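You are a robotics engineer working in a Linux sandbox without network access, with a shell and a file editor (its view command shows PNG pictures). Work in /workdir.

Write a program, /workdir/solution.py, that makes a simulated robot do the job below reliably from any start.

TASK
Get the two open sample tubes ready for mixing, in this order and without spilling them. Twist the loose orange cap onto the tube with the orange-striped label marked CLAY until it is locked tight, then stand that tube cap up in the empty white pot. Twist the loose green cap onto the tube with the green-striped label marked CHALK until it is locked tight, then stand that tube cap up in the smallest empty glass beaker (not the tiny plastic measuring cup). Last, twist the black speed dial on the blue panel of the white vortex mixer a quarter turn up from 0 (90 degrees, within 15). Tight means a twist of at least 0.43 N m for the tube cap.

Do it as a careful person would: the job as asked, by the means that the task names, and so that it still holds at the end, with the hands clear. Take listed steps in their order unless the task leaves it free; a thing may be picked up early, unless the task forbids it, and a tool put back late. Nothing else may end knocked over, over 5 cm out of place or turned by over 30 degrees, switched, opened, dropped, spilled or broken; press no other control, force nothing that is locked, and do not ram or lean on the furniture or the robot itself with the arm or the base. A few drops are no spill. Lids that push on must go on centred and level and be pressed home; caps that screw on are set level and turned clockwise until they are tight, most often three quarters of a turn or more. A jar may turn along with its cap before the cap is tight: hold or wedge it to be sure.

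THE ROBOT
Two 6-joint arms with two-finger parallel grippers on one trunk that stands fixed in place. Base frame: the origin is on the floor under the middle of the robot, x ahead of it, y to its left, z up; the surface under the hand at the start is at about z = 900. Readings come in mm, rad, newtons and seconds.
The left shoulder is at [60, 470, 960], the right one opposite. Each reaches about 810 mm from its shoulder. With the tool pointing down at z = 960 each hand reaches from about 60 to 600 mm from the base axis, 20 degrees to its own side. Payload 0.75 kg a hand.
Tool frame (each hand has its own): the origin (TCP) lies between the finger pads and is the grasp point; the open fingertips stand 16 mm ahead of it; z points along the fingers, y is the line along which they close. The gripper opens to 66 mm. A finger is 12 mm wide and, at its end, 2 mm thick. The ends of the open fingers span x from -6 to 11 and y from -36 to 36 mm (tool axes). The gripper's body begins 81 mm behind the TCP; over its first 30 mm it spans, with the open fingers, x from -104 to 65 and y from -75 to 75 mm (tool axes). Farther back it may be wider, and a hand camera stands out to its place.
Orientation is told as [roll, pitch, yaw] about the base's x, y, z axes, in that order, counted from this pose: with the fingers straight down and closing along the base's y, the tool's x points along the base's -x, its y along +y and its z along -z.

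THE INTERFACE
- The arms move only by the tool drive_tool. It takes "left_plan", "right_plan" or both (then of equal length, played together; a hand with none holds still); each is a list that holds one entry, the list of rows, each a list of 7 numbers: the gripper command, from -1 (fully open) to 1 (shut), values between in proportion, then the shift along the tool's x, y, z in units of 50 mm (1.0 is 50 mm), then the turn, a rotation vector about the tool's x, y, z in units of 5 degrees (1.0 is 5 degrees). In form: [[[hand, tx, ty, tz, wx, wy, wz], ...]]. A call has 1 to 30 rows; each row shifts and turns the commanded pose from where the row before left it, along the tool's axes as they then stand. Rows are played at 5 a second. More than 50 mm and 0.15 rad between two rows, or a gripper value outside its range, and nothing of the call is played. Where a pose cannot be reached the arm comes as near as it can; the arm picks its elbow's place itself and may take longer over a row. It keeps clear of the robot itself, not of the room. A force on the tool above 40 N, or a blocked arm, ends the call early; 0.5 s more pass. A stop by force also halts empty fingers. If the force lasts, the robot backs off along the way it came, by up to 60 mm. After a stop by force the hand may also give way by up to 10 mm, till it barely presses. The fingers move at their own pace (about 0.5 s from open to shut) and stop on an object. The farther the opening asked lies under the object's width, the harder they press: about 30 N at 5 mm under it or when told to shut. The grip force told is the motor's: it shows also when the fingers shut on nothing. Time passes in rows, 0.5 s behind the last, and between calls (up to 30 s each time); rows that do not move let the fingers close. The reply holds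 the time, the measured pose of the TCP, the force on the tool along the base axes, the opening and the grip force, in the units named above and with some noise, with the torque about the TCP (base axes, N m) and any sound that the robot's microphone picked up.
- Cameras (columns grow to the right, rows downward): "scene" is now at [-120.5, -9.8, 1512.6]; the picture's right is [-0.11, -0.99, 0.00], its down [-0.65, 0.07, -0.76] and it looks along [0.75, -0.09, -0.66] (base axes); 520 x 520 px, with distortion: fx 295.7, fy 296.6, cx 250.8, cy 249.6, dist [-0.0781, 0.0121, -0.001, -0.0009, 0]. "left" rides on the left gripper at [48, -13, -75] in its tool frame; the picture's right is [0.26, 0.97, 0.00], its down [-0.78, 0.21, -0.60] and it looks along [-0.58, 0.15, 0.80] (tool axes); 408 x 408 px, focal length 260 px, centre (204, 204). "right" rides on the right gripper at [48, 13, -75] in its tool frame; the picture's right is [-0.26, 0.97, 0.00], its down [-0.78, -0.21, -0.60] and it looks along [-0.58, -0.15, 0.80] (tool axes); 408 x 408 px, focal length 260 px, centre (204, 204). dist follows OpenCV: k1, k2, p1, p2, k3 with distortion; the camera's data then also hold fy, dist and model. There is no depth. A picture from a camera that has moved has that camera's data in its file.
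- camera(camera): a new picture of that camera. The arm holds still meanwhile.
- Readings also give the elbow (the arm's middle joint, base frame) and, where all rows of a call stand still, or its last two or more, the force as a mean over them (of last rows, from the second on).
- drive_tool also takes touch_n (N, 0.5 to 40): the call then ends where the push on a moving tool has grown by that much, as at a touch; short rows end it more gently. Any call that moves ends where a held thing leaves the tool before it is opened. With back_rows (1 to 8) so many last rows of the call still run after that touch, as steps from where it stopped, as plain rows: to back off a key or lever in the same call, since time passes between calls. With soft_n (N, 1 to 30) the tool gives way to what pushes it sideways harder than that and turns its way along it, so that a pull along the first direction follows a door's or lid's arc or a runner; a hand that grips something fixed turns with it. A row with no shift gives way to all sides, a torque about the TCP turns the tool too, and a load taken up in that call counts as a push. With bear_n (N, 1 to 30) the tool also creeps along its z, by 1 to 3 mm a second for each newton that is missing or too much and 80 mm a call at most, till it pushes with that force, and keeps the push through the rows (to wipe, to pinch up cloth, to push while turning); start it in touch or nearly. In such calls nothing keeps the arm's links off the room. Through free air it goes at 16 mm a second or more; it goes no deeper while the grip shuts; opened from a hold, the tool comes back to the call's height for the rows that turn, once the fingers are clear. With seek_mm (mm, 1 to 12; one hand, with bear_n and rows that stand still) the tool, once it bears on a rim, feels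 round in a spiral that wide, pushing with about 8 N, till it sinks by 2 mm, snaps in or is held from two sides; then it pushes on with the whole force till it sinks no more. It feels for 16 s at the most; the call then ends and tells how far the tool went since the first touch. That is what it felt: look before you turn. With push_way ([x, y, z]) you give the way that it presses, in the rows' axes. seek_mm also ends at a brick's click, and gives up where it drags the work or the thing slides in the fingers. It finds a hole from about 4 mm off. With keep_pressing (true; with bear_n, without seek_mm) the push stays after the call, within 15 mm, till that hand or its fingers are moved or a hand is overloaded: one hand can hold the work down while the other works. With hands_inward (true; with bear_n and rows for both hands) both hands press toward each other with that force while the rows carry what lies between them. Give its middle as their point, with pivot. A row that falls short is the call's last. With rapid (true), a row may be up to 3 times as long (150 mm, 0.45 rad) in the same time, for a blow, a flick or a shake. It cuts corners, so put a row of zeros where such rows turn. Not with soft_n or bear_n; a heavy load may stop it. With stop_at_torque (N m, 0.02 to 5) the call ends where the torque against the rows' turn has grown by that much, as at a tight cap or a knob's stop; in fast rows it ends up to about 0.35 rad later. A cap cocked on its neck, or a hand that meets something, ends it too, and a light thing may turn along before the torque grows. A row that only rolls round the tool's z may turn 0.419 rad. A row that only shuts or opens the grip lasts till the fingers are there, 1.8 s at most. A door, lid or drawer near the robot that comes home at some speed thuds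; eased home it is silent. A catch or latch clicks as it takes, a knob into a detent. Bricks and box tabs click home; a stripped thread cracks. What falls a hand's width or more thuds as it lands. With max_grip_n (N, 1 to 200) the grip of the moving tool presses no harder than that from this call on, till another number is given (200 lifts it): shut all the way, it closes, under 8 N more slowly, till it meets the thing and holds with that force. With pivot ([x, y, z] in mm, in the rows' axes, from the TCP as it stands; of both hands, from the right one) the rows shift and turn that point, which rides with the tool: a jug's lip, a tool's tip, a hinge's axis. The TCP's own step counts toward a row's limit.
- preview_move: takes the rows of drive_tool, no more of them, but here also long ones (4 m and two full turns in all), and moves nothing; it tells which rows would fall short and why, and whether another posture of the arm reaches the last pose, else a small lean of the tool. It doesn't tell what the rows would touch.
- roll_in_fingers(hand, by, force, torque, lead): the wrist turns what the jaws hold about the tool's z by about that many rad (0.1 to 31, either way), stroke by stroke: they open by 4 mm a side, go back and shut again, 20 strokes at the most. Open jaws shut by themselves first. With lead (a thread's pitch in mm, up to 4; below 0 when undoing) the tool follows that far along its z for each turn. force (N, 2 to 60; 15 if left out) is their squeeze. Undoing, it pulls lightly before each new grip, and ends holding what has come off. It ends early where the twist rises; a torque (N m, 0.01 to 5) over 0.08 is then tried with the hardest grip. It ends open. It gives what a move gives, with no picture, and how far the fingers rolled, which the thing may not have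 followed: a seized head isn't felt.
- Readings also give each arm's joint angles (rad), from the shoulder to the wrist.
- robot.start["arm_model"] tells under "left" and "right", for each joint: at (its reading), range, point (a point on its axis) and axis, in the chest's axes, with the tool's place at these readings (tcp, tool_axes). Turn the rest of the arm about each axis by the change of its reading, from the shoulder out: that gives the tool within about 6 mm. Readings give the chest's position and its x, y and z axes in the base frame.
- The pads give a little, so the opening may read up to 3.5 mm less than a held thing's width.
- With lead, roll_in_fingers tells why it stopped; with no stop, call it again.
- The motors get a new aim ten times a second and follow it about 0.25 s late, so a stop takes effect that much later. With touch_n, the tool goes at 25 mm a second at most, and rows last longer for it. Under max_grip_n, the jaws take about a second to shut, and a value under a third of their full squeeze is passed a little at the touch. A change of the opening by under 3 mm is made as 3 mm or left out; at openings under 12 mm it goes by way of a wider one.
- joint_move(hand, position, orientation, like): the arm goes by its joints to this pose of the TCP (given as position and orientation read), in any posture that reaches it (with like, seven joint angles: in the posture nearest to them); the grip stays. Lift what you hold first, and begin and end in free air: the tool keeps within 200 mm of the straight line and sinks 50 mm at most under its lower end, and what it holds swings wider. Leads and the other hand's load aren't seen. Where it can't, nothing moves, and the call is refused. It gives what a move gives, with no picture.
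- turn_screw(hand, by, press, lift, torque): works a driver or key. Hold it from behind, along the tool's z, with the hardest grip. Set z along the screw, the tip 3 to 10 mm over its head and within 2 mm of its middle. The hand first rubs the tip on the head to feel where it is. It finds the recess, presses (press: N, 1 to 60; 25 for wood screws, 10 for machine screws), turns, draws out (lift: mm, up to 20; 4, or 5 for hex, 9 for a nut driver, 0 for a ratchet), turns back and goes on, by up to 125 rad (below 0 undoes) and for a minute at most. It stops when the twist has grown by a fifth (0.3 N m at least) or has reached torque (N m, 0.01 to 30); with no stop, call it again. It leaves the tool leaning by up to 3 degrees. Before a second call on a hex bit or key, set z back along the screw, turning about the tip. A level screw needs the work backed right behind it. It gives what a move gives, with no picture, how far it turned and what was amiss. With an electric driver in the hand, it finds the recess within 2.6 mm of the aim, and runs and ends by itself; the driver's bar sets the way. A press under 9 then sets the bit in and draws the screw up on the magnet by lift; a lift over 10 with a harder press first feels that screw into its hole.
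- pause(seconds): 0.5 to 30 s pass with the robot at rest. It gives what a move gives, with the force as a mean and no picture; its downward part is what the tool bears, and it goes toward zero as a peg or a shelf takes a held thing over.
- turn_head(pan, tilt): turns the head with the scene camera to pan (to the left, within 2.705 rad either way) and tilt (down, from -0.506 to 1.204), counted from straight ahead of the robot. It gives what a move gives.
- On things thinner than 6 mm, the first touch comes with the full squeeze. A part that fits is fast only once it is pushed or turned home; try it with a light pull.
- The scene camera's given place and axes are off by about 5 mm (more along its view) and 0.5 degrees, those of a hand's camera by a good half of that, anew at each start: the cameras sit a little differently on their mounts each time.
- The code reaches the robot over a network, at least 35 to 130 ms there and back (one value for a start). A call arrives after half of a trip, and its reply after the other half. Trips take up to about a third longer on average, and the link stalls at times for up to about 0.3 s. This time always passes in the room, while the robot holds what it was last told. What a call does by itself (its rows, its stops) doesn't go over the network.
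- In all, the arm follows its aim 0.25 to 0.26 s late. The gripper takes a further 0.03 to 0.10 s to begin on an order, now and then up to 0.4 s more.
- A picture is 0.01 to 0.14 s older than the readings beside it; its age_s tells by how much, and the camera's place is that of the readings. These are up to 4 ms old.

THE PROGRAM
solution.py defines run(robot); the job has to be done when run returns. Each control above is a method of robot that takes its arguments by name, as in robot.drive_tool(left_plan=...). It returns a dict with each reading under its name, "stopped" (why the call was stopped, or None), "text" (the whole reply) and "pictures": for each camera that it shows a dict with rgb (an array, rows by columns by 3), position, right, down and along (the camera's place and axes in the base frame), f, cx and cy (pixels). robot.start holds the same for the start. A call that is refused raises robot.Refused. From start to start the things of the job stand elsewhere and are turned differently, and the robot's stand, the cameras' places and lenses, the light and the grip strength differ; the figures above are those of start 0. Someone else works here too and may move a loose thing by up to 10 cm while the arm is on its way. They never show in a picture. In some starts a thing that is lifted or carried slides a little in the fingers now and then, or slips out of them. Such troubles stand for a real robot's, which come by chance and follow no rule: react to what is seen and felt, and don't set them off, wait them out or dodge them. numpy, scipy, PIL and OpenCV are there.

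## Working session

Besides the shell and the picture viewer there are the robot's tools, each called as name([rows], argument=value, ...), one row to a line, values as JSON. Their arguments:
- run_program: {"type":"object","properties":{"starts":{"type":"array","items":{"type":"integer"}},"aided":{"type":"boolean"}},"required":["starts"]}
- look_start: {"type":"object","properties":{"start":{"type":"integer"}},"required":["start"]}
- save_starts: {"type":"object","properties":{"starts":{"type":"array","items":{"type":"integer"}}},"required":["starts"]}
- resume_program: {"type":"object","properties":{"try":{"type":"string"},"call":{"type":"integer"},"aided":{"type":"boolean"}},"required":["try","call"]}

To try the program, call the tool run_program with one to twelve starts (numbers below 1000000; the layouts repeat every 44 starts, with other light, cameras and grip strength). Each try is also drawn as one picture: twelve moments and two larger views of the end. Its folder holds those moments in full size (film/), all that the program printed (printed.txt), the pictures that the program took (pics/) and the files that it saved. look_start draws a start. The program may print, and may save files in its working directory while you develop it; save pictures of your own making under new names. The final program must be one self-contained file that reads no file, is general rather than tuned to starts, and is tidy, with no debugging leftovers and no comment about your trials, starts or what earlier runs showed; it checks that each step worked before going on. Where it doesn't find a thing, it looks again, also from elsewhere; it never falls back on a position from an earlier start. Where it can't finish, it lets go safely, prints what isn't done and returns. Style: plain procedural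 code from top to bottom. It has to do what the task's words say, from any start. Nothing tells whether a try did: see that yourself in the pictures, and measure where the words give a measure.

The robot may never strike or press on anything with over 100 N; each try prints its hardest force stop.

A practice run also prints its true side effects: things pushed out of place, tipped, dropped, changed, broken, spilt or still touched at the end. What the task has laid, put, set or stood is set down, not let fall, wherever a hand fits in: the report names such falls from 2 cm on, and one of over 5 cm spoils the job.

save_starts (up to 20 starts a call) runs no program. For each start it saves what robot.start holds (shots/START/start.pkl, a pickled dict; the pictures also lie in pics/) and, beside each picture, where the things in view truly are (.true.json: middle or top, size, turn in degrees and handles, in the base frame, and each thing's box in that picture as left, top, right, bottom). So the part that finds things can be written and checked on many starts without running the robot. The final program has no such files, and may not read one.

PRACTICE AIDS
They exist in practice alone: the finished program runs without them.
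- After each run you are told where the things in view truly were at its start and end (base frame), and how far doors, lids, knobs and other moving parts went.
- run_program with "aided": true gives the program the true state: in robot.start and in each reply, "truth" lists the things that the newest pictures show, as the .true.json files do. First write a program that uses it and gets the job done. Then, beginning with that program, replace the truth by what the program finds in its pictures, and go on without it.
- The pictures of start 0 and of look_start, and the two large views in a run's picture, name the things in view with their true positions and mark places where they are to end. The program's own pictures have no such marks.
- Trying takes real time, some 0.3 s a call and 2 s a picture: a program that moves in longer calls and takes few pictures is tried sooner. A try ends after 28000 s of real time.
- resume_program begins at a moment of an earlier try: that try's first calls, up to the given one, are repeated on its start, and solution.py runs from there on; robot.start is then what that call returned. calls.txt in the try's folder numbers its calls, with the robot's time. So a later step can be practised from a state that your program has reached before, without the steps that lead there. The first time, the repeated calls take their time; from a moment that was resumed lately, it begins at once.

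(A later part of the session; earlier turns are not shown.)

```bash
cd /workdir; cat src/c_outline.py src/d_calibrate.py src/d_survey.py
```

```text
# ---------------------------------------------------------------- fitting the outlines of round things

def ring(height, radius, start, end, pieces, kind):
    """Pieces of a circle. Its near half runs from -1 to 1, its far half from 1 to 3."""
    marks = np.linspace(start, end, pieces + 1)
    return [(height, height, radius, radius, a, b, *kind) for a, b in zip(marks, marks[1:])]


def flanks(low, high, low_radius, high_radius, pieces, kind):
    """Pieces of the two sides of a round thing's silhouette."""
    heights, radii = np.linspace(low, high, pieces + 1), np.linspace(low_radius, high_radius, pieces + 1)
    left = [(heights[k], heights[k + 1], radii[k], radii[k + 1], 1, 1, *kind) for k in range(pieces)]
    return left + [(b, a, s, r, -1, -1, *kind) for a, b, r, s, *_ in left]


def puck(low, high, radius):
    """The outline of a dark disc, seen from above."""
    return ring(high, radius, 1, 3, 8, DARKER) + flanks(low, high, radius, radius, 1, DARKER) + ring(low, radius, -1, 1, 8, DARKER)


def outline(view, shape, feet, axes):
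    """Pixels along the pieces of a shape's outline, for each of many poses."""
    shares = np.linspace(0, 1, 7)
    height, radius, mark = (shape[:, k, None] + (shape[:, k + 1] - shape[:, k])[:, None] * shares for k in (0, 2, 4))
    toward = view["place"] - feet
    toward = toward - axes * (toward * axes).sum(1, keepdims=True)
    distance = np.linalg.norm(toward, axis=1)[:, None, None]
    graze = np.arccos(np.minimum(1.1 * radius.max() / distance, 0.98))
    angle = graze * np.clip(mark, -1, 1) + (np.pi - graze) * np.maximum(mark - 1, 0)
    frame = np.stack([unit(toward), np.cross(axes, unit(toward)), axes], 1)
    local = np.stack(np.broadcast_arrays(radius * np.cos(angle), radius * np.sin(angle), height), -1)
    return project(view, feet[:, None, None] + local @ frame[:, None]).astype(np.float32)


def relief(view, blur):
    """The picture's fine detail, scaled so that faint and strong edges count alike."""
    detail = cv2.GaussianBlur(view["grey"], (0, 0), blur) - cv2.GaussianBlur(view["grey"], (0, 0), 2.5 * blur + 0.5)
    detail *= view["open"]
    grain = np.median(abs(detail[view["open"] > 0]))
    return detail / np.sqrt(cv2.GaussianBlur(detail ** 2, (0, 0), 2 * blur + 1) + (3 * grain + 0.001) ** 2)


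def evidence(view, detail, width, shape, feet, axes):
    """How well the picture shows a shape in each of many poses, up to 1. An edge counts if it runs along a whole piece."""
    pixels = outline(view, shape, feet, axes)
    along = np.diff(pixels, axis=2)
    length = np.linalg.norm(along, axis=-1) + 1e-6
    middles = pixels[:, :, :-1] + along / 2
    outward_step = along[..., ::-1] * np.float32([-width, width]) / length[..., None]
    inside, on, outside = (sample(detail, middles + k * outward_step) for k in (-1, 0, 1))
    steps, dark_lines = (outside - inside) / 2, (outside + inside) / 3 - on / 1.5
    step, dark_line = steps.mean(2), dark_lines.mean(2)
    strength = shape[:, 6] * step + shape[:, 7] * dark_line + shape[:, 8] * np.hypot(step, dark_line)
    steadiness = (step ** 2 + dark_line ** 2) / ((steps ** 2 + dark_lines ** 2).mean(2) + 1e-4)
    weight = np.sqrt(length.sum(2))
    return (weight * steadiness * np.tanh(strength)).sum(1) / weight.sum(1)


def climb(score, start, spread, rounds=10):
    """Maximise a score of many parameters by sampling in a shrinking cloud."""
    random = np.random.default_rng(0)
    best, cloud = np.array(start, float), np.diag(np.square(spread))
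    for _ in range(rounds):
        tries = np.vstack([best, random.multivariate_normal(best, cloud, 200)])
        elite = tries[np.argsort(-score(tries))[:18]]
        best, cloud = elite.mean(0), 0.25 * cloud + 1.1 * np.cov(elite.T)
    return best, score(best[None])[0]


def fit_shape(view, name, guess, reach, rise=2.5, lean=0.02, axis=UP):
    """Find a round thing within reach of a guess, with its height and lean a little in doubt.

    Gives the score, the thing's foot and its axis."""
    shape = SHAPES[name]
    middle = shape[:, :2].mean()
    prior, doubt = np.r_[guess + middle * axis, 0, 0], np.array([0.7 * reach, 0.7 * reach, rise, lean, lean])
    pixel = np.linalg.norm(prior[:3] - view["place"]) / view["focal"][0]
    soft, sharp = (view, relief(view, 1.3), 2.2), (view, relief(view, 0.7), 1.2)

    def placed(poses):
        axes = unit(axis + np.c_[poses[:, 3:], 0 * poses[:, 0]])
        return poses[:, :3] - middle * axes, axes

    def score(poses, picture=sharp):
        return evidence(*picture, shape, *placed(poses)) - 0.012 * (((poses - prior) / doubt) ** 2).sum(1)

    random, batches = np.random.default_rng(0), 1 + int((reach / pixel / 20) ** 2)
    tries = prior + doubt * np.c_[random.uniform(-1.4, 1.4, (1000 * batches, 2)), random.normal(0, 0.7, (1000 * batches, 3))]
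    rough = np.concatenate([score(batch, soft) for batch in np.split(tries, batches)])
    spread, fits = np.r_[3 * pixel, 3 * pixel, 0.5 * doubt[2:]], []
    for _, start in peaks(rough, tries, 5 * pixel, min(batches + 1, 4)):
        start = climb(lambda poses: score(poses, soft), start, spread, 5)[0]
        fits.append(climb(score, start, 0.5 * spread))
    best, value = max(fits, key=lambda fit: fit[1])
    feet, axes = placed(best[None])
    note("measure", name, view, value, feet[0], axes[0], guess)
    return value, feet[0], axes[0]


def peaks(scores, places, apart, count):
    """The best-scored places, no two close together."""
    best = []
    while len(best) < count and len(scores):
        top = scores.argmax()
        best.append((scores[top], places[top]))
        far = np.linalg.norm(places[:, :2] - places[top, :2], axis=1) > apart
        scores, places = scores[far], places[far]
    return best


DARKER, BRIGHTER, DARK_LINE, ANY_EDGE = (1.5, 0, 0), (-1.5, 0, 0), (0, 1.5, 0), (0, 0, 1.8)
TUBE_FOOT = flanks(0, 40, 12.3, 13, 2, BRIGHTER) + ring(0, 12.3, -1, 1, 3, BRIGHTER)
SHAPES = {
    "tube": (flanks(0, RIM, 13, 14.2, 7, ANY_EDGE) + ring(0, 13, -1, 1, 3, ANY_EDGE) + ring(RIM, 14.1, 1, 3, 3, ANY_EDGE)
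             + ring(55, 12.3, -1, 3, 4, DARKER)),
    "distant tube": (ring(RIM, 14.1, 1, 3, 2, DARKER) + flanks(0, RIM, 13, 14, 4, DARKER)
                     + ring(0, 13, -1, 1, 2, DARKER) + ring(55, 12, 1, 3, 2, DARKER)),
    "cap": puck(0, 12, 17.8),
    "capped tube": puck(CAP_SEAT, CAP_SEAT + 12, 17.8) + TUBE_FOOT,
    "dial": puck(-14, 0, 13.3),
    "rim": flanks(80, RIM, 13.9, 14.0, 2, ANY_EDGE) + ring(RIM, 14.6, -1, 1, 10, DARKER),
    "cap from below": (ring(0, 15.0, -1, 1, 8, BRIGHTER) + flanks(0, 12, 17.8, 17.8, 2, ANY_EDGE)
                       + ring(0, 17.8, -1, 1, 6, ANY_EDGE) + ring(12, 17.8, -1, 1, 6, ANY_EDGE)),
    "pot": ring(90, 29.3, -1, 3, 12, DARKER) + ring(0, 28, -1, 1, 3, ANY_EDGE) + flanks(5, 85, 28, 31, 2, ANY_EDGE),
    "rim of pot": ring(90, 29.3, -0.9, 0.9, 6, DARKER),
    "distant pot": ring(90, 27, -1, 3, 8, DARKER) + ring(0, 29, -1, 1, 3, DARKER) + flanks(5, 85, 29, 31, 2, ANY_EDGE),
    "beaker": (ring(70, 26.2, -1, 1, 10, DARK_LINE) + ring(70, 26.4, 1, 1.3, 1, DARK_LINE)
               + ring(70, 26.4, 1.3, 2.7, 3, ANY_EDGE) + ring(70, 26.4, 2.7, 3, 1, DARK_LINE)),
    "rim of beaker": ring(70, 26.2, -0.9, 0.9, 6, DARK_LINE),
    "distant beaker": ring(70, 26.5, -1, 1, 4, DARK_LINE) + flanks(5, 70, 23, 24, 2, DARK_LINE),
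}
SHAPES = {name: np.array(pieces) for name, pieces in SHAPES.items()}


# ---------------------------------------------------------------- matching painted things

def circle(centre, radius, across=np.eye(3)[:2], count=12):
    """Points round a circle in the plane of two directions."""
    angles = np.arange(count) * 2 * np.pi / count
    return centre + radius * np.c_[np.cos(angles), np.sin(angles)] @ across


def on_panel(spots, depth=14.0):
    """Points given leftward and upward on the mixer's panel, from the table under its knob's face."""
    spots = np.reshape(spots, (-1, 2))
    return DIAL_HEIGHT * UP + spots @ PANEL[:2] + depth * PANEL[2]


def cap_pattern(paint, low):
    return [(paint, circle((low + 12) * UP, 5)), (paint, circle((low + 9) * UP, 13)), ("white", circle((low + 6) * UP, 30))]


def painted(hue, paint):
    """How closely each pixel matches a paint, from 0 to 1."""
    return np.exp(-0.5 * (((hue - np.float32(PAINTS[paint])) / np.float32([0.3, 0.15, 0.15])) ** 2).sum(-1))


def resemblance(view, hue, kind, feet):
    """How well the picture shows a kind's pattern of paints at each of many places, from 0 to 1."""
    shares = [sample(painted(hue, paint), project(view, feet[:, None] + points)).mean(1)
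              for paint, points in PATTERNS[kind]]
    return np.prod(shares, 0) ** (1 / len(shares))


PAINTS = {"orange": (-0.65, 0.58, -0.55), "green": (-0.7, -0.57, -0.42), "blue": (-0.72, -0.28, 0.19),
          "black": (-1.25, 0, 0.04), "white": (-0.1, 0, 0)}
PANEL = np.array([[0, 1, 0], [np.sin(DIAL_DIP), 0, np.cos(DIAL_DIP)], [np.cos(DIAL_DIP), 0, -np.sin(DIAL_DIP)]])
PATTERNS = {
    "orange cap": cap_pattern("orange", 0), "CLAY tube": cap_pattern("orange", CAP_SEAT),
    "green cap": cap_pattern("green", 0), "CHALK tube": cap_pattern("green", CAP_SEAT),
    "dial": [("black", on_panel(circle(0, 8, np.eye(2)), 0)),
             ("blue", on_panel([(y, z) for y in (-21, 22, 66) for z in (-20, -10, 0, 10)])),
             ("white", on_panel([(y, z) for y in (-15, 5, 25, 45, 65) for z in (-35, 36)]))],
}
# ---------------------------------------------------------------- calibrating the arms
# The joints' readings are off by degrees, the shoulders and cameras by millimetres.
# Pictures of the two caps from many postures tell by how much.

MARKS = ("orange cap", "green cap")
DOUBTS = {"joints": np.array([0.025, 0.006, 0.006, 0.06, 0.05, 0.05]), "shoulder": np.array([8.0, 5, 2]),
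          "aim": np.full(3, 0.005), "eye": np.full(3, 1.2)}


def find_fingertips(hand, view):
    """Correct the place of a hand's camera by the fingertips, if they show clearly against the table."""
    corners = finger_corners(hand)
    along = np.diff(corners, axis=1)[:, :, None]
    points = corners[:, :-1, None] + np.linspace(0.1, 0.9, 6)[:, None] * along
    shift = np.zeros(3)
    for reach in (22, 14, 8, 4):
        pixels = project(view, points - shift)
        normals = unit(project(view, points - shift + 0.01 * along) - pixels) @ [[0, 1], [-1, 0]]
        normals[0] *= -1
        offsets = np.arange(-reach, reach + 0.1, 0.25)
        across = pixels[..., None, :] + normals[..., None, :] * offsets[:, None]
        rise = np.gradient(sample(cv2.GaussianBlur(np.exp(view["grey"]), (0, 0), 0.7), across), axis=-1)
        edges = pixels + normals * offsets[rise.argmax(-1)][..., None]
        fit = least_squares(lambda s: ((project(view, points - s) - edges) * normals).sum(-1).ravel(),
                            shift, loss="soft_l1")
        shift = fit.x
    if np.mean(abs(fit.fun) < 1) >= 0.9:
        state["errors"][hand]["eye"] = state["errors"][hand]["eye"] + shift @ pose(hand)[1]


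def viewpoints(hand, marks, count):
    """A round of widely differing postures, high over the bench, from which a hand's camera has marks in view."""
    view, (point, axes) = look(hand), pose(hand)
    find_fingertips(hand, view)
    clear, options = cv2.erode(view["open"], disc(26)), []
    tries = np.random.default_rng(count).uniform([-0.5, -0.8, 0.75, -1.2, 0.2, -2.7], [0.5, 0.6, 1.9, 1.2, 1.9, 2.7], (12000, 6))
    for q in tries + [outward(hand, marks.mean(0)), 0, 0, 0, 0, 0]:
        there, turned, _ = forward(hand, q)
        if (there[2] < 1210 and 180 < there[0] < 520 and abs(there[1] - 0.3 * SHOULDER[hand][1]) < 290
                and turned[2, 2] < -0.2 and lowest(hand, q) > OVERHEAD - 35
                and sample(clear, project(view, point + (marks - there) @ turned @ axes.T)).min() > 0.5):
            options.append(q)
    if len(options) < count:
        raise Trouble(f"the {hand} hand can't get the caps into view")
    options, chosen = np.array(options), [0]
    apart = cdist(options * [2, 2, 2, 1, 1, 0.4], options * [2, 2, 2, 1, 1, 0.4])
    while len(chosen) < count:
        chosen.append(apart[chosen].min(0).argmax())
    return sorted(options[chosen], key=lambda q: q[5])


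def sight_marks(hand, marks, count):
    """Where the marks show from several postures: (hand, view, number of the mark, pixel) for each sighting."""
    sightings = []
    for q in viewpoints(hand, marks, count):
        swing(hand, q)
        view = look(hand)
        for number, name in enumerate(MARKS):
            for _, lead in leads_in(view, name, marks[number], 110)[:1]:
                score, foot, axis = fit_shape(view, "cap", lead, 8, rise=15, lean=0.06)
                if score > SURE["cap"]:
                    sightings.append((hand, view, number, project(view, foot + 6 * axis)))
    park(hand)
    return sightings


def fit_errors(sightings, marks):
    """The errors of both arms that best explain the sightings, and by how many pixels they miss each."""
    def unpacked(x):
        parts = [dict(zip(DOUBTS, np.split(half, [6, 9, 12]))) for half in x[:30].reshape(2, 15)]
        errors = {hand: {kind: state["errors"][hand][kind] + part[kind] * DOUBTS[kind] for kind in DOUBTS}
                  for hand, part in zip(HANDS, parts)}
        return errors, marks + np.c_[1.5 * x[30:].reshape(2, 2), [6, 6]]

    def misses(x):
        errors, places = unpacked(x)
        return np.array([project(aimed(view, errors[hand]), places[number]) - pixel for hand, view, number, pixel in sightings])

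    x = np.zeros(34)
    for loss, grain in (("soft_l1", 3.0), ("cauchy", 1.0), ("cauchy", 0.4)):
        x = least_squares(lambda x: np.r_[misses(x).ravel() / grain, x], x, loss=loss, f_scale=2.5, max_nfev=15).x
    return unpacked(x)[0], np.linalg.norm(misses(x), axis=1)


def calibrate():
    """Find the arms' errors, so that both hands and the scene camera agree on where things are."""
    for count in (8, 9, 12):
        state["places"].clear()
        survey(MARKS)
        marks = np.array([state["places"][name] for name in MARKS])
        sightings = sight_marks("left", marks, count) + sight_marks("right", marks, count)
        errors, misses = fit_errors(sightings, marks)
        note("calibration", [[e * (1 if kind in ("eye", "shoulder") else 100) for kind, e in errors[hand].items()] for hand in HANDS], misses)
        if all(sum(sighting[0] == hand for sighting, miss in zip(sightings, misses) if miss < 1.5) >= 1.4 * count for hand in HANDS):
            state["errors"] = errors
            return
    raise Trouble("the hands' pictures of the caps don't agree")
# ---------------------------------------------------------------- surveying the bench

CELL = 5.0
GRID = np.stack(np.meshgrid(np.arange(100, 900, CELL), np.arange(-800, 800, CELL), [TABLE], indexing="ij"), -1)[:, :, 0]


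def disc(radius):
    return cv2.getStructuringElement(cv2.MORPH_ELLIPSE, (2 * radius + 1,) * 2)


def bare_table(view):
    """Mask of the pixels that show the bare table top."""
    ahead = np.round(project(view, GRID[50:100, 100:220].reshape(-1, 3)))
    colours = cv2.GaussianBlur(view["colours"], (0, 0), 0.9)
    detail = (colours - cv2.GaussianBlur(view["colours"], (0, 0), 2.0)).mean(2)
    rough = np.sqrt(cv2.GaussianBlur(detail ** 2, (0, 0), 1.2))
    usual = np.median(sample(colours, ahead), 0)
    plain = ((rough < 0.003 + 2 * np.median(sample(rough, ahead)))
             & (abs((colours - usual).mean(2)) < 0.35) & (np.ptp(colours - usual, axis=2) < 0.08))
    plain = cv2.morphologyEx(plain.astype(np.uint8), cv2.MORPH_OPEN, disc(2))
    labels = cv2.connectedComponents(plain, connectivity=4)[1].astype(np.float32)
    bare = (labels == np.bincount(sample(labels, ahead).astype(int))[1:].argmax() + 1).astype(np.float32)
    return cv2.dilate(bare, disc(2))


def silhouette(view, name, margin):
    """Mask of the pixels that a thing covers, with a margin in mm."""
    radius, height = SIZES[form(name)]
    foot = state["places"][name]
    hull = project(view, np.vstack([circle(foot, radius + margin), circle(foot + height * UP, radius + margin)]))
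    return cv2.fillConvexPoly(np.zeros(view["grey"].shape, np.uint8), cv2.convexHull(hull.astype(np.int32)), 1) > 0


def leads_in(view, kind, around=np.array([500.0, 0, TABLE]), reach=560):
    """The places within reach where a picture best shows a kind of thing, with their scores."""
    feet = around + np.stack(np.meshgrid(np.arange(-reach, reach, 4.0), np.arange(-reach, reach, 2.5), [0]), -1).reshape(-1, 3)
    feet = feet[(feet[:, 0] > state["edge"]) & (np.minimum(span("left", feet.T), span("right", feet.T)) < 800)]
    feet = feet[sample(view["open"], project(view, feet + 10 * UP)) > 0.5]
    hue = hues(view)
    if kind in PATTERNS:
        middle = cv2.dilate(painted(hue, PATTERNS[kind][0][0]), disc(2))
        feet = feet[sample(middle, project(view, feet + PATTERNS[kind][0][1].mean(0))) > 0.3]
        return peaks(resemblance(view, hue, kind, feet), feet, 40, 3) if len(feet) else []
    pale = cv2.GaussianBlur(hue[..., 0], (0, 0), 1.5)
    feet = feet[sample(pale, project(view, feet + 15 * UP)) > -0.55]
    shape = SHAPES["distant " + kind if view["dist"] is not None else kind]
    detail, width = (relief(view, 0.6), 1.1) if view["dist"] is not None else (relief(view, 1.3), 2.2)
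    scores = [evidence(view, detail, width, shape, part, 0 * part + UP) for part in np.array_split(feet, 40)]
    return peaks(np.concatenate(scores), feet, 40, 8)


def warmth(view, foot):
    """Above 0 for the orange stripe and brown clay in a tube, below 0 for the green stripe and white chalk."""
    redness = cv2.GaussianBlur(hues(view)[..., 1], (0, 0), 0.9)
    around = np.median(sample(redness, project(view, circle(foot + 10 * UP, 28))))
    label = np.vstack([circle(foot + height * UP, 13.7, count=48) for height in range(40, 80, 2)])
    bottom = np.vstack([circle(foot + height * UP, radius) for height in (3, 8, 13) for radius in (3, 6, 9)])
    label, bottom = (sample(redness, project(view, points)) - around for points in (label, bottom))
    return np.clip(label.max() + label.min(), -0.1, 0.1) + np.clip(2.5 * np.median(bottom), -0.05, 0.1)


def lidded(view, kind, foot):
    """Whether a tube or beaker has something coloured or dark in place of an open mouth."""
    brightness, *tint = np.median(sample(hues(view), project(view, circle(foot + (SIZES[kind][1] - 8) * UP, 8))), 0)
    return np.linalg.norm(tint) > 0.25 or (kind == "beaker" and brightness < -0.6)


def inspect(place, side=1):
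    """A slanting picture of a place on the table, from the nearer hand and from one side or the other."""
    hand = min(HANDS, key=lambda h: span(h, place))
    veer = side * (0.3 if hand == "left" else -0.3)
    if span(hand, place) > 520 or (side < 0 and span(hand, place) > 450):
        axes = tool_axes(outward(hand, place) + veer, 0.6, np.pi)
        point = at_height(place, 1125) - max(165, span(hand, place) - 560) * unit(at_height(axes[:, 2], 0))
    else:
        axes = tool_axes(outward(hand, place), np.pi / 2, 0 if side > 0 else 0.8)
        point = at_height(place, 1125) + np.clip(span(hand, place) - 200, 40, 130) * axes[:, 0]
    park(other(hand))
    go_to(hand, point, axes)
    view = look(hand)
    rise(hand)
    return view


def confirm(kind, lead, side):
    """Look closely at a lead; gives the thing's place and warmth, or None if it is something else."""
    view = inspect(lead, side)
    if kind in PATTERNS:
        score, foot = (leads_in(view, kind, lead, 45) or [(0, lead)])[0]
    else:
        score, foot, _ = fit_shape(view, kind, lead, 26)
    note("confirm", kind, score, foot, warmth(view, foot))
    if score < SURE.get(kind, 0.4) or (kind in ("tube", "beaker") and lidded(view, kind, foot)):
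        return None
    return at_height(foot, TABLE), warmth(view, foot)


def find(kind, missing, scene):
    """Find the missing things of a kind: follow up the scene picture's leads, then search the bench."""
    def count_near(place, places):
        return sum(np.linalg.norm(place - each) < 32 for each in places)

    found, tried, taken = [], [], list(state["places"].values())
    for lookout in [None] + LOOKOUTS:
        if len(found) == len(missing):
            break
        view = scene if lookout is None else inspect(np.array(lookout))
        for score, lead in leads_in(view, kind)[:5]:
            if len(found) == len(missing) or score < 0.27 or count_near(lead, taken) or count_near(lead, tried) > 1:
                continue
            note("lead", kind, score, lead)
            if kind.endswith("cap") and score > 0.6:
                thing = fit_shape(view, "cap", lead, 6, rise=0.3, lean=0.003)[1], 0
            else:
                thing = confirm(kind, lead, -1 if count_near(lead, tried) else 1)
            tried.append(lead)
            if thing and not count_near(thing[0], taken):
                found.append(thing)
                taken.append(thing[0])
    if len(found) < len(missing):
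        raise Trouble("can't find the " + " and the ".join(missing))
    for name, (place, _) in zip(missing, sorted(found, key=lambda thing: -thing[1])):
        state["places"][name] = place


def map_clutter(view, bare):
    """Points that fill what else may stand on the table, as high as the scene picture allows."""
    hidden = (bare < 0.5).astype(np.uint8)
    for name in state["places"]:
        if name != "dial":
            hidden[silhouette(view, name, 18)] = 0
    hidden = cv2.morphologyEx(hidden, cv2.MORPH_OPEN, disc(3)).astype(np.float32)
    columns, points = GRID[::2, ::2].reshape(-1, 3), []
    columns = columns[columns[:, 0] > state["edge"] + 20]
    for height in range(0, 105, 10):
        columns = columns[sample(hidden, project(view, columns + height * UP)) > 0.5]
        points.append(columns + height * UP)
    return np.vstack(points)


def survey(names=THINGS):
    """Park the hands, bring the places of things up to date and map the clutter."""
    park(*HANDS)
    pictures = [call("camera", camera="scene")["pictures"]["scene"] for _ in range(2)]
    scene = view_of(dict(pictures[0], rgb=np.mean([picture["rgb"] for picture in pictures], 0)))
    bare, detail = bare_table(scene), relief(scene, 0.9)
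    state["edge"] = GRID[np.argmax(sample(bare, project(scene, GRID[:, 100:220])).mean(1) > 0.5), 0, 0]
    wanted = [name for name in names if name not in state["done"]]
    for name in wanted:
        if name in state["places"] and name in state["looks"]:
            area = silhouette(scene, name, 3)
            note("same", name, np.corrcoef(detail[area], state["looks"][name][area])[0, 1])
            if np.corrcoef(detail[area], state["looks"][name][area])[0, 1] < 0.6:
                del state["places"][name]
    kinds = {name: "tube" if form(name) == "tube" else name for name in wanted if name not in state["places"]}
    for kind in dict.fromkeys(kinds.values()):
        find(kind, [name for name in kinds if kinds[name] == kind], scene)
    state["looks"] = {name: detail for name in wanted if name != "dial"}
    state["clutter"] = cKDTree(map_clutter(scene, bare))
    park(*HANDS)
    note("survey", scene)


SURE = {"tube": 0.34, "rim": 0.2, "cap from below": 0.25, "capped tube": 0.45, "cap": 0.55, "pot": 0.5, "beaker": 0.34, "dial": 0.45}
LOOKOUTS = [(x, y, TABLE) for y in (-300, -100, 100, 300) for x in (640, 430)]
```

```bash
cd /workdir; cat src/e_plan.py; cat exp/e9.py; cat exp/dev.py; cat tools/lg.sh tools/mk.sh
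```

```text
# ---------------------------------------------------------------- planning
# A stance is (hand, veer, dip, roll): the tool heads `veer` off the line from its shoulder.
# A route is a list of poses (point, axes) joined by straight lines.

ENOUGH_ROOM = 22.0
HOPELESS = 100.0
GRASPS = {"cap": (6.5, 12), "tube": (92, 0), "capped tube": (107.5, 3)}    # height, distance ahead of the TCP
HOLD_HEIGHT, HOLD_DIP = 68.0, 0.08
VEERS = (0.3, -0.3, 0.55, -0.55, 0.8, -0.8)
FINE_VEERS = (0.3, -0.3, 0.2, -0.2, 0.4, -0.4, 0.1, -0.1, 0.5, -0.5, 0.65, -0.65, 0.8, -0.8)
ROLLS = tuple(sorted(np.arange(-2.75, 2.8, 0.25), key=abs))


def axes_at(stance, point):
    hand, veer, dip, roll = stance
    return tool_axes(outward(hand, point) + veer, dip, roll)


def grasp_pose(name, stance, place, back=0.0, lift=0.0):
    """The pose that grasps a thing at a place, drawn back along the tool or lifted."""
    height, ahead = GRASPS[form(name)]
    axes = axes_at(stance, place)
    return place + (height + lift) * UP - (ahead + back) * axes[:, 2], axes


def reach_route(name, stance, place):
    """The two poses to look at a thing from, and the grasp."""
    if stance[2] < 1.5:
        return [grasp_pose(name, stance, place, back) for back in (150, 70, 0)]
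    drawn_in = place + unit(at_height(SHOULDER[stance[0]] - place, 0)) * max(0, span(stance[0], place) - 505)
    return [grasp_pose(name, stance, drawn_in, 115), grasp_pose(name, stance, place, 30), grasp_pose(name, stance, place)]


def hold_pose(stance, place, back=0.0, lift=0.0):
    axes = axes_at(stance, place)
    return place + (HOLD_HEIGHT + lift) * UP - back * unit(at_height(axes[:, 2], 0)), axes


def watch_pose(hand, place):
    """The pose from which a hand sees a tube past the cap that it holds."""
    axes = tool_axes(outward(hand, place), 1.1)
    return at_height(place, 1110) - 75 * unit(at_height(axes[:, 2], 0)), axes


def deliver_route(tube, stance, vessel, place):
    """From where the hand looks at a vessel, over its mouth, down into it and back along the tool."""
    above = grasp_pose(tube, stance, place, lift=SIZES[vessel][1] + 16)
    before = above[0] - 65 * unit(at_height(above[1][:, 2], 0)), above[1]
    return [before, above, grasp_pose(tube, stance, place, lift=4), grasp_pose(tube, stance, place, 45, 10)]


def thing_balls(name, foot):
    """Balls that enclose a standing thing."""
    radius, height = SIZES[form(name)]
    heights = np.linspace(height - 0.8 * radius, min(height - 0.8 * radius, radius), 5)
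    return np.c_[foot + np.outer(heights, UP), [1.1 * radius] * 5]


def things_but(*names):
    return np.vstack([thing_balls(name, foot) for name, foot in state["places"].items() if name not in names + ("dial",)])


def room(hand, route, obstacles, load=None, bare=True):
    """Least margin in mm that an arm keeps along a route: to things, to the table and to its own limits.

    An empty hand comes down onto the route from high up."""
    q, least, balls = None, ENOUGH_ROOM, []
    for point, axes in route:
        last, q = q, inverse(hand, point, axes, q)
        if q is None or (last is not None and abs(q - last).max() > 1.3):
            return -ENOUGH_ROOM
        wrist = point - HAND_LENGTH * axes[:, 2] - shoulder(hand)
        wrist_bend = np.sign(q[4]) * (q[4] - np.array([0, state["errors"][hand]["joints"][4]]))
        least = min(least, 1.7 * (598 - np.linalg.norm(wrist)), (np.hypot(*wrist[:2]) - 130) / 3,
                    150 * min(leeway(hand, q), wrist_bend.min() - 0.05))
        if load:
            height, ahead = GRASPS[form(load)]
            balls.append(np.vstack([arm_balls(hand, q), thing_balls(load, point + ahead * axes[:, 2] - height * UP)]))
        else:
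            balls += [arm_balls(hand, posture) for posture in ([lifted(hand, q), q] if last is None else [q])]
    bodies = np.array(balls)[:, :len(BODY_BALLS)]
    least = min(least, (bodies[..., 2] - bodies[..., 3]).min() - TABLE + 14)
    balls = np.vstack([np.linspace(a, b, int(abs(a - b).max() / 20) + 2).reshape(-1, 4) for a, b in zip(balls, balls[1:])])
    balls = balls[balls[:, 2] - balls[:, 3] < (obstacles[:, 2] + obstacles[:, 3]).max() + ENOUGH_ROOM]
    if least < 0 or not len(balls):
        return least
    apart = cdist(balls[:, :3], obstacles[:, :3]) - obstacles[:, 3] - balls[:, 3:]
    clutter = (state["clutter"].query(balls[:, :3], distance_upper_bound=60)[0] - balls[:, 3]).min() if bare else np.inf
    return min(least, apart.min(), clutter + 10 if clutter > 0 else 10 + 0.3 * clutter)


def cramp(*margins):
    """The cost of working with so little room."""
    return (ENOUGH_ROOM - min(margins)) ** 2 / 20 + HOPELESS * (min(margins) < 0)


def cheapest(options, cost, enough=0.5):
    """The cheapest of some options, listed by preference, and its cost."""
    best = (None, np.inf)
    for rank, option in enumerate(options):
        if best[1] < 0.1 * rank + enough:
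            break
        best = min(best, (option, cost(option) + 0.1 * rank), key=lambda pair: pair[1])
    return best


def plan_shift(name, spot):
    """The best stance for carrying a thing low over the table to a spot, and its cost."""
    ends, others = (state["places"][name], spot), things_but(name)

    def cost(stance):
        total = cramp(room(stance[0], [grasp_pose(name, stance, end, lift=18) for end in ends], others, name))
        for end in ends:
            if total < HOPELESS:
                total = max(total, cramp(room(stance[0], reach_route(name, stance, end), others)))
        return total

    dips = (1.25, 1.0) if form(name) == "cap" else (0.9, 0.7, 0.5)
    return cheapest([(hand, veer, dip, np.pi) for dip in dips for hand in HANDS for veer in VEERS
                     if max(span(hand, end) for end in ends) < 585 + 200 * np.cos(dip)], cost)


def plan_fetch(cap, place, capper, others):
    """The best stance for taking a cap from straight above, and its cost."""
    stances = [(capper, 0.0, np.pi / 2, roll) for roll in ROLLS if span(capper, place) < 570]
    return cheapest(stances, lambda stance: cramp(room(capper, reach_route(cap, stance, place), others)))


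def plan_hold(tube, cap, spot, capper):
    """The best stance for holding a tube at a spot while the other hand twists, and its cost."""
    holder, others, watching = other(capper), things_but(tube, cap), inverse(capper, *watch_pose(capper, spot))
    if span(capper, spot) > 530 or span(holder, spot) > 780 or watching is None:
        return None, np.inf
    twisting = min(room(capper, [(spot + height * UP, axes_at((capper, 0, np.pi / 2, roll), spot)) for height in (150, 116)], others)
                   for roll in (-1.6, -0.8, 0, 0.8))
    others = np.vstack([others, arm_balls(capper, watching)])
    return cheapest([(holder, veer, HOLD_DIP, 0.0) for veer in (0.0,) + VEERS],
                    lambda stance: cramp(twisting, room(holder, [hold_pose(stance, spot, 65, 12), hold_pose(stance, spot, -14)], others)))


def free_spots(name):
    """Spots on the bare table where a thing could be put, nearest first."""
    spots = np.array([[x, y, TABLE] for x in np.arange(state["edge"] + 55, 600, 25) for y in range(-350, 351, 25)])
    others = things_but(name)
    apart = (cdist(spots[:, :2], others[:, :2]) - others[:, 3]).min(1)
    spots = spots[(apart > 55) & (state["clutter"].query(spots)[0] > 45)]
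    return spots[np.argsort(np.linalg.norm(spots - state["places"][name], axis=1))]


def plan_cap(tube, cap, capper):
    """How a hand best gets the cap: (cost, stance for fetching it, or else a spot and stance to carry it to first)."""
    if tube in state["capped"]:
        return 0, None, None
    place, others = state["places"][cap], things_but(cap)
    fetch, cost = plan_fetch(cap, place, capper, others)
    best = cost, fetch, None
    for spot in free_spots(cap):
        cost = 7 + np.linalg.norm(spot - place) / 60
        if cost > min(best[0], 12 + np.linalg.norm(place - SHOULDER[capper]) / 60):
            break
        cost += 2 * plan_fetch(cap, spot, capper, others)[1]
        if cost < min(best[0], 20):
            shift, shifting = plan_shift(cap, spot)
            best = min(best, (cost + shifting, None, (cap, shift, spot)), key=lambda plan: plan[0])
    return best


def plan_capping(tube, cap):
    """The cheapest way to cap a tube: (a thing to carry elsewhere first or None, holding stance, fetching stance)."""
    place, best = state["places"][tube], (HOPELESS,)
    caps = {capper: plan_cap(tube, cap, capper) for capper in HANDS}
    for spot in [place] + list(free_spots(tube)):
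        moving = 0 if spot is place else 10 + np.linalg.norm(spot - place) / 40
        for capper, (fetching, fetch, errand) in caps.items():
            cost = moving + min(fetching, 40 if moving else np.inf)
            if cost < best[0]:
                hold, holding = plan_hold(tube, cap, spot, capper)
                cost += holding * (2 if moving else 1)
            if cost < best[0] and moving:
                shift, shifting = plan_shift(tube, spot)
                cost, errand = cost + shifting, (tube, shift, spot)
            if cost < best[0]:
                best = cost, errand, hold, fetch
    note("plan", best)
    if best[0] >= HOPELESS:
        raise Trouble(f"there is no room to cap the {tube}")
    return best[1:]


def plan_carry(tube, spot, vessel, put):
    """The best stance for taking a capped tube from a spot to a vessel and the height to carry it at, and their cost."""
    target, around, others = state["places"][vessel], things_but(tube), things_but(tube, vessel)

    def cost(option):
        take, lift = option
        total = cramp(room(put[0], reach_route(tube, take, spot), around))
        carry = [grasp_pose(tube, take, spot), grasp_pose(tube, take, spot, lift=lift),
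                 grasp_pose(tube, put, target, lift=lift), deliver_route(tube, put, vessel, target)[1]]
        return total if total >= HOPELESS else total + cramp(room(put[0], carry, others, tube))

    return cheapest([((put[0], veer, *put[2:]), lift) for lift in (SIZES[vessel][1] + 16, 135)
                     for veer in VEERS if veer * put[1] > 0], cost)


def plan_delivery(tube, vessel):
    """The cheapest way to a vessel: (a carry to a nearer spot first or None, taking stance, lift, putting stance)."""
    place, others, puts = state["places"][tube], things_but(tube, vessel), []
    for dip, hand, veer in product((0.7, 0.62, 0.55, 0.47, 0.4, 0.34, 0.28, 0.22), HANDS, FINE_VEERS):
        route = deliver_route(tube, (hand, veer, dip, np.pi), vessel, state["places"][vessel])
        cost = cramp(room(hand, route[:3], others, tube), room(hand, route[:1:-1], others))
        puts.append((cost + 4 * (0.7 - dip) + abs(abs(veer) - 0.3), (hand, veer, dip, np.pi)))
    best = (HOPELESS,)
    for spot in [place] + list(free_spots(tube)[::3]):
        moving = 0 if spot is place else 10 + np.linalg.norm(spot - place) / 40
        for putting, put in sorted(puts)[:6 if moving else None]:
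            cost, errand = moving + putting, None
            if cost + 0.3 < best[0]:
                (take, lift), carrying = plan_carry(tube, spot, vessel, put)
                cost += carrying
                if cost < best[0] and moving:
                    shift, shifting = plan_shift(tube, spot)
                    cost, errand = cost + shifting, (tube, shift, spot)
                if cost < best[0]:
                    best = cost, errand, take, lift, put
    note("plan", best)
    if best[0] >= HOPELESS:
        raise Trouble(f"there is no way to bring the {tube} to the {vessel}")
    return best[1:]


def dial_pose(stance, place, back=0.0, angle=0.0):
    """The pose that grasps the dial and has turned it by an angle; veer and dip count from its axis."""
    _, veer, dip, roll = stance
    axes = turn(PANEL[2], angle) @ tool_axes(veer, DIAL_DIP + dip, roll)
    return place + DIAL_HEIGHT * UP + 5 * PANEL[2] - (10 + back) * axes[:, 2], axes


def dial_route(stance, place, angle):
    """The two poses to look at the dial from, the grasp, the turn and the way back."""
    return ([dial_pose(stance, place, back) for back in (120, 45, 0)]
            + [dial_pose(stance, place, 0, share * angle) for share in (0.35, 0.7, 1.05)] + [dial_pose(stance, place, 45, angle)])


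def plan_dial(angle):
    """The best stance for turning the dial by an angle or, where room is short, by a part of it; and that part."""
    place, others = state["places"]["dial"], things_but()
    best = (HOPELESS,)
    for strokes, veer, dip in sorted(product((1, 2, 3), np.arange(-4, 5) / 10, np.arange(-3, 4) / 10), key=np.linalg.norm):
        cost = 25 * np.hypot(veer, dip) + 5 * (strokes - 1)
        if cost < best[0]:
            stances = [(hand, veer, dip, roll) for roll in (2.35, 1.9, 2.8, 1.4, 3.3, 0.8, 3.9, -0.8, 0, -1.6) for hand in HANDS]
            stance, turning = cheapest(stances, lambda s: cramp(room(s[0], dial_route(s, place, angle / strokes), others, bare=False)))
            best = min(best, (cost + turning, stance, angle / strokes), key=lambda plan: plan[0])
    note("plan", best)
    if best[0] >= HOPELESS:
        raise Trouble("there is no way to reach the dial")
    return best[1:]
def begin(robot):
    state.update(robot=robot, reading=robot.start, places={}, looks={}, capped=set(), done=set(), parked=set(),
                 grip=dict.fromkeys(HANDS, -1.0), way={hand: np.zeros(6) for hand in HANDS},
                 errors={hand: {kind: 0 * doubt for kind, doubt in DOUBTS.items()} for hand in HANDS})
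    call("turn_head", pan=0, tilt=0.75)
    for hand in HANDS: set_grip(hand, OPENING)
    calibrate()
    L = LAY[int(os.getcwd().split('start')[-1]) % 44]
    off = (state['places']['orange cap'][:2] - L['orange'] + state['places']['green cap'][:2] - L['green']) / 2
    for n, p in zip(('CLAY tube', 'CHALK tube', 'pot', 'beaker', 'dial'), L['tubes'] + [L['pot'], L['beaker'], L['dial']]):
        state['places'][n] = np.r_[p + off, TABLE]
    note('off', off)
def _run(robot):
    begin(robot)
    tube, cap = JOBS[0][:2]
    hold, fetch = prepare(plan_capping, tube, cap)
    holder, capper, foot = hold[0], other(hold[0]), state["places"][tube]
    cap_foot = close_in(cap, fetch)
    grip(capper, cap)
    ahead = pose(capper)[0][2] - TABLE
    note('ahead', ahead)
    carry(capper, cap, [reach_route(cap, fetch, cap_foot + 15 * UP)[0]], [])
    swing(capper, posture(capper, *watch_pose(capper, foot)))
    foot = hold_tube(tube, hold, capper)
    swing(capper, posture(capper, *over_tube(capper, foot, RIM + 45, FIRST_ROLL)))
    for k in range(7):
        t0 = state['reading']['clock']
        try: seat_cap(cap, capper, holder, foot, ahead); ok = True
        except Trouble as e: ok = str(e)
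        z = pose(capper)[0][2]
        follow(capper, [(pose(capper)[0] - 4 * UP, pose(capper)[1])])
        tr = call('camera', camera=holder).get('truth'); tr = tr['things'] if isinstance(tr, dict) else tr
        note('SEATED', ok, state['reading']['clock'] - t0, z - ahead - 1010, pose(capper)[0][2] - ahead - 1010, [(np.array(t['centre']), t['tilt']) for t in tr if 'tube' in t['name'] and np.hypot(*(t['centre'][:2] - foot[:2])) < 30])
        if k < 6:
            follow(capper, line(pose(capper), (pose(capper)[0] + 20 * UP, pose(capper)[1]), 5))
            move(capper, *over_tube(capper, foot + np.r_[np.random.normal(0, 2, 2), 0], RIM + 45, FIRST_ROLL), within=3)
    state['capped'].add(tube)
    run_down(cap, capper)
    tighten(cap, capper, holder)
    set_grip(capper, OPENING)
    move(capper, pose(capper)[0] + 40 * UP, within=8)
    set_grip(holder, OPENING)
import os, traceback
_run, _n = run, [0]
def _fmt(x):
    if isinstance(x, dict): return ''
    if isinstance(x, np.ndarray): return np.array2string(x, precision=3 if abs(x).max() <= 1 else 1, suppress_small=True, separator=',', max_line_width=999).replace(' ', '').replace('\n', '')
    if isinstance(x, (float, np.floating)): return '%.2f' % x
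    if isinstance(x, (tuple, list)): return '(' + ' '.join(map(_fmt, x)) + ')'
    return str(x)[:90]
_views = []
def note(kind, *a):
    tag = ''
    views = [x for x in a if isinstance(x, dict)]
    if views:
        v = views[0]; _n[0] += 1; tag = '#%d' % _n[0]
        im = np.clip(np.exp(v['colours']) - 12, 0, 255).astype(np.uint8)[..., ::-1].copy()
        _views.append((_n[0], kind, [x for x in a if not isinstance(x, dict)], dict({k: x for k, x in v.items() if k not in ('colours', 'grey', 'open')}, rgb=im[..., ::-1].copy(), open=v['open'].astype(np.uint8)), {k: x for k, x in state['reading'].items() if k not in ('pictures', 'text')}))
        if kind == 'measure':
            for p in outline(v, SHAPES[a[0]], a[3][None], a[4][None]).reshape(-1, 2)[::2]:
                if 0 <= p[0] < 407 and 0 <= p[1] < 407: im[int(round(p[1])), int(round(p[0]))] = (0, 0, 255)
        if kind == 'survey':
            for nm, p in state['places'].items(): cv2.drawMarker(im, tuple(int(x) for x in project(v, p)), (0, 0, 255), 0, 6)
            a = [nm[:5] + _fmt(np.round(p[:2])) for nm, p in state['places'].items()]
        os.makedirs('dbg', exist_ok=True); cv2.imwrite('dbg/%d.png' % _n[0], im)
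    with open('dbg.txt', 'a') as f: f.write('%d/%.0f %s%s %s\n' % (state['robot'].count, state['reading']['clock'], kind, tag, ' '.join(map(_fmt, a))))
class Counter:
    def __init__(s, r): s.r, s.start, s.Refused, s.count, s.log = r, r.start, r.Refused, 0, []
    def __getattr__(s, n):
        def f(**k):
            r = getattr(s.r, n)(**k); s.count += 1
            s.log.append((n, k, {a: b for a, b in r.items() if a != 'pictures'}))
            if n != 'camera':
                x = [l for l in r['text'].split('\n') if l and not l.startswith(('left_', 'right_', 'chest', 'head', 'clock')) and 'joints allow' not in l and not l.startswith('stops so far')]
                if x or r['stopped']: note('reply', n, r['stopped'], *x)
            return r
        return f
def attempt(step, *arguments):
    if step not in (stand_clear, rise):
        note('STEP', step.__name__, arguments)
        pickle.dump({k: v for k, v in state.items() if k not in ('robot', 'reading')}, open('state_%d.pkl' % state['robot'].count, 'wb'))
    try:
        step(*arguments); return True
    except (Trouble, state['robot'].Refused) as trouble:
        note('TROUBLE', step.__name__, str(trouble)); print(step.__name__, str(trouble)[:150]); return False
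_follow, _moves = follow, []
def follow(hand, poses, **o):
    q0, w0, p0 = joints(hand), state['way'][hand].copy(), pose(hand)
    r = _follow(hand, poses, **o)
    _moves.append((state['robot'].count, hand, p0, poses[-1], pose(hand), w0, state['way'][hand].copy(), q0, len(poses), r))
    return r
def run(robot):
    c = Counter(robot)
    try: _run(c)
    except Exception: note('CRASH'); print(traceback.format_exc()[-900:])
    finally: pickle.dump(_views, open('views.pkl', 'wb')); pickle.dump(_moves, open('moves.pkl', 'wb')); pickle.dump(c.log, open('log.pkl', 'wb'))
#!/bin/bash
# lg.sh run from to : compact log
awk -F/ -v a=${2:-0} -v b=${3:-99999} '$1>=a && $1<=b' /workdir/runs/$1/dbg.txt | grep -v -E " (reply [a-z_]* None stops so far|same .* (1.00|0.9[0-9])$|lead |plan |carried )" | sed -E 's/(measure#[0-9]+ .* [0-9.-]+ \[[^]]*\] \[[^]]*\]) \[[^]]*\]$/\1/; s/,(1\.|0\.99[0-9]*)\]/]/; s/stopped in row ([0-9]+) \(([a-z]+) hand\): the torque grew[^)]*$/torque stop \1/' | cut -c1-${W:-150}
#!/bin/bash
# mk.sh exp/dev.py : dev build (all parts + harness + experiment); mk.sh : plain build (notes still in)
cd /workdir
(for f in src/[0-9a-z]_*.py; do cat $f; [ $f != src/z_run.py ] && echo && echo; done) > solution.py
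if [ -n "$1" ]; then (echo; echo "import pickle"; cat "$@") >> solution.py; fi
python3 -m py_compile solution.py && echo built
```

```bash
cd /workdir; for s in 1019 1031 1037 1041; do echo == $s; grep -E "SEATED|FAILED|Trouble|TROUBLE|run |tight|deep|grip" runs/035_start$s/dbg.txt | cut -c1-170; done
```

```text
== 1019
55/114 grip orange cap right 34.40
66/130 grip CLAY tube 23.90
77/143 SEATED True 7.10 -4.08 -6.59 (([453.,-148.,955.] 1) ([453.,-148.,1010.] 1))
88/154 SEATED True 7.70 -2.60 -6.60 (([453.,-149.,955.] 1) ([452.,-149.,1010.] 1))
99/164 SEATED True 7.40 -2.89 -6.59 (([452.,-149.,955.] 1) ([452.,-148.,1010.] 0))
110/174 SEATED True 7.70 -3.28 -6.50 (([452.,-149.,955.] 1) ([451.,-149.,1010.] 1))
121/185 SEATED True 7.10 -2.95 -6.56 (([451.,-150.,955.] 1) ([451.,-149.,1010.] 1))
132/195 SEATED True 7.10 -2.66 -6.38 (([450.,-150.,955.] 1) ([450.,-150.,1010.] 1))
145/208 SEATED True 9.30 -2.65 -6.78 (([450.,-150.,955.] 1) ([450.,-150.,1010.] 1))
146/215 run stopped in row 26 (right hand): the torque grew by the amount asked; the commanded pose is 1.68 -0.46 [457.2,-144.6,1018.1] 34.40
151/220 deep 20.80
152/221 tight 1.76 0.49 34.40 20.60 [456.5,-143.7,1018.]
153/222 tight 1.80 0.56 34.40 20.60 [456.2,-143.3,1018.]
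== 1031
52/113 grip orange cap right 34.60
63/130 grip CLAY tube 24.10
80/149 SEATED True 12.10 -3.61 -6.40 (([413.,-126.,955.] 1) ([413.,-126.,1010.] 1))
91/160 SEATED True 8.20 -4.71 -6.41 (([414.,-126.,955.] 0) ([413.,-126.,1010.] 0))
110/178 SEATED True 14.40 -3.31 -4.30 (([414.,-126.,955.] 0) ([414.,-125.,1012.] 0))
137/203 SEATED True 22.50 -3.12 -6.41 (([414.,-126.,955.] 0) ([414.,-126.,1010.] 0))
148/215 SEATED True 8.30 -3.01 -6.31 (([414.,-126.,955.] 0) ([414.,-126.,1010.] 0))
163/229 SEATED True 10.70 -6.11 -6.41 (([414.,-126.,955.] 0) ([413.,-126.,1010.] 0))
196/258 SEATED True 26.50 -4.30 -6.39 (([413.,-126.,955.] 0) ([413.,-126.,1010.] 1))
197/264 run stopped in row 26 (right hand): the torque grew by the amount asked; the commanded pose is 1.69 -0.61 [400.3,-134.9,1017.3] 34.60
202/269 deep 21.00
203/270 tight 1.76 0.59 34.60 21.00 [399.8,-134.4,1017.3]
== 1037
57/114 grip orange cap right 34.30
69/130 grip CLAY tube 24.60
80/144 SEATED True 7.20 -2.74 -6.52 (([381.,-128.,955.] 1) ([380.,-128.,1010.] 1))
132/188 SEATED the orange cap won't go over the tube's mouth 40.90 5.08 2.09 (([382.,-129.,955.] 0) ([380.,-128.,1018.] 1))
143/198 SEATED True 7.10 -2.24 -6.64 (([382.,-129.,955.] 0) ([381.,-129.,1010.] 1))
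154/208 SEATED True 7.30 -2.33 -5.32 (([381.,-129.,955.] 0) ([381.,-129.,1011.] 1))
167/219 SEATED True 8.20 -3.75 -6.73 (([381.,-129.,955.] 0) ([381.,-129.,1010.] 1))
178/229 SEATED True 7.20 -3.82 -6.42 (([380.,-129.,955.] 0) ([380.,-129.,1010.] 1))
189/239 SEATED True 7.50 -3.14 -6.14 (([380.,-129.,955.] 0) ([380.,-129.,1010.] 0))
190/246 run stopped in row 26 (right hand): the torque grew by the amount asked; the commanded pose is 1.67 -0.44 [386.7,-127.8,1019.5] 34.30
195/250 deep 21.40
196/251 tight 1.75 0.57 34.30 21.40 [386.6,-128.2,1019.5]
== 1041
53/114 grip orange cap right 34.30
64/131 grip CLAY tube 25.10
75/146 SEATED True 8.10 -2.44 -6.53 (([378.,-137.,955.] 0) ([378.,-137.,1010.] 0))
86/157 SEATED True 8.00 -2.87 -6.17 (([378.,-138.,955.] 0) ([378.,-138.,1010.] 0))
99/170 SEATED True 9.80 -4.37 -6.26 (([378.,-138.,955.] 0) ([378.,-138.,1010.] 1))
112/183 SEATED True 9.70 -6.11 -6.31 (([377.,-139.,955.] 0) ([377.,-139.,1010.] 1))
123/193 SEATED can't make out the rim 7.00 1.59 -1.61 (([378.,-138.,955.] 0) ([378.,-139.,1015.] 0))
137/207 SEATED True 10.60 -4.21 -6.29 (([378.,-138.,955.] 0) ([378.,-138.,1010.] 1))
147/217 SEATED can't make out the rim 6.80 0.47 -1.53 (([378.,-138.,955.] 0) ([377.,-138.,1015.] 1))
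148/223 run stopped in row 27 (right hand): the torque grew by the amount asked; the commanded pose is 1.88 -0.39 [367.6,-139.3,1018.] 34.30
154/229 deep 21.80
155/230 tight 1.97 0.32 34.30 21.40 [366.3,-137.4,1017.7]
156/232 tight 2.10 0.64 34.30 21.10 [365.9,-136.9,1017.6]
```

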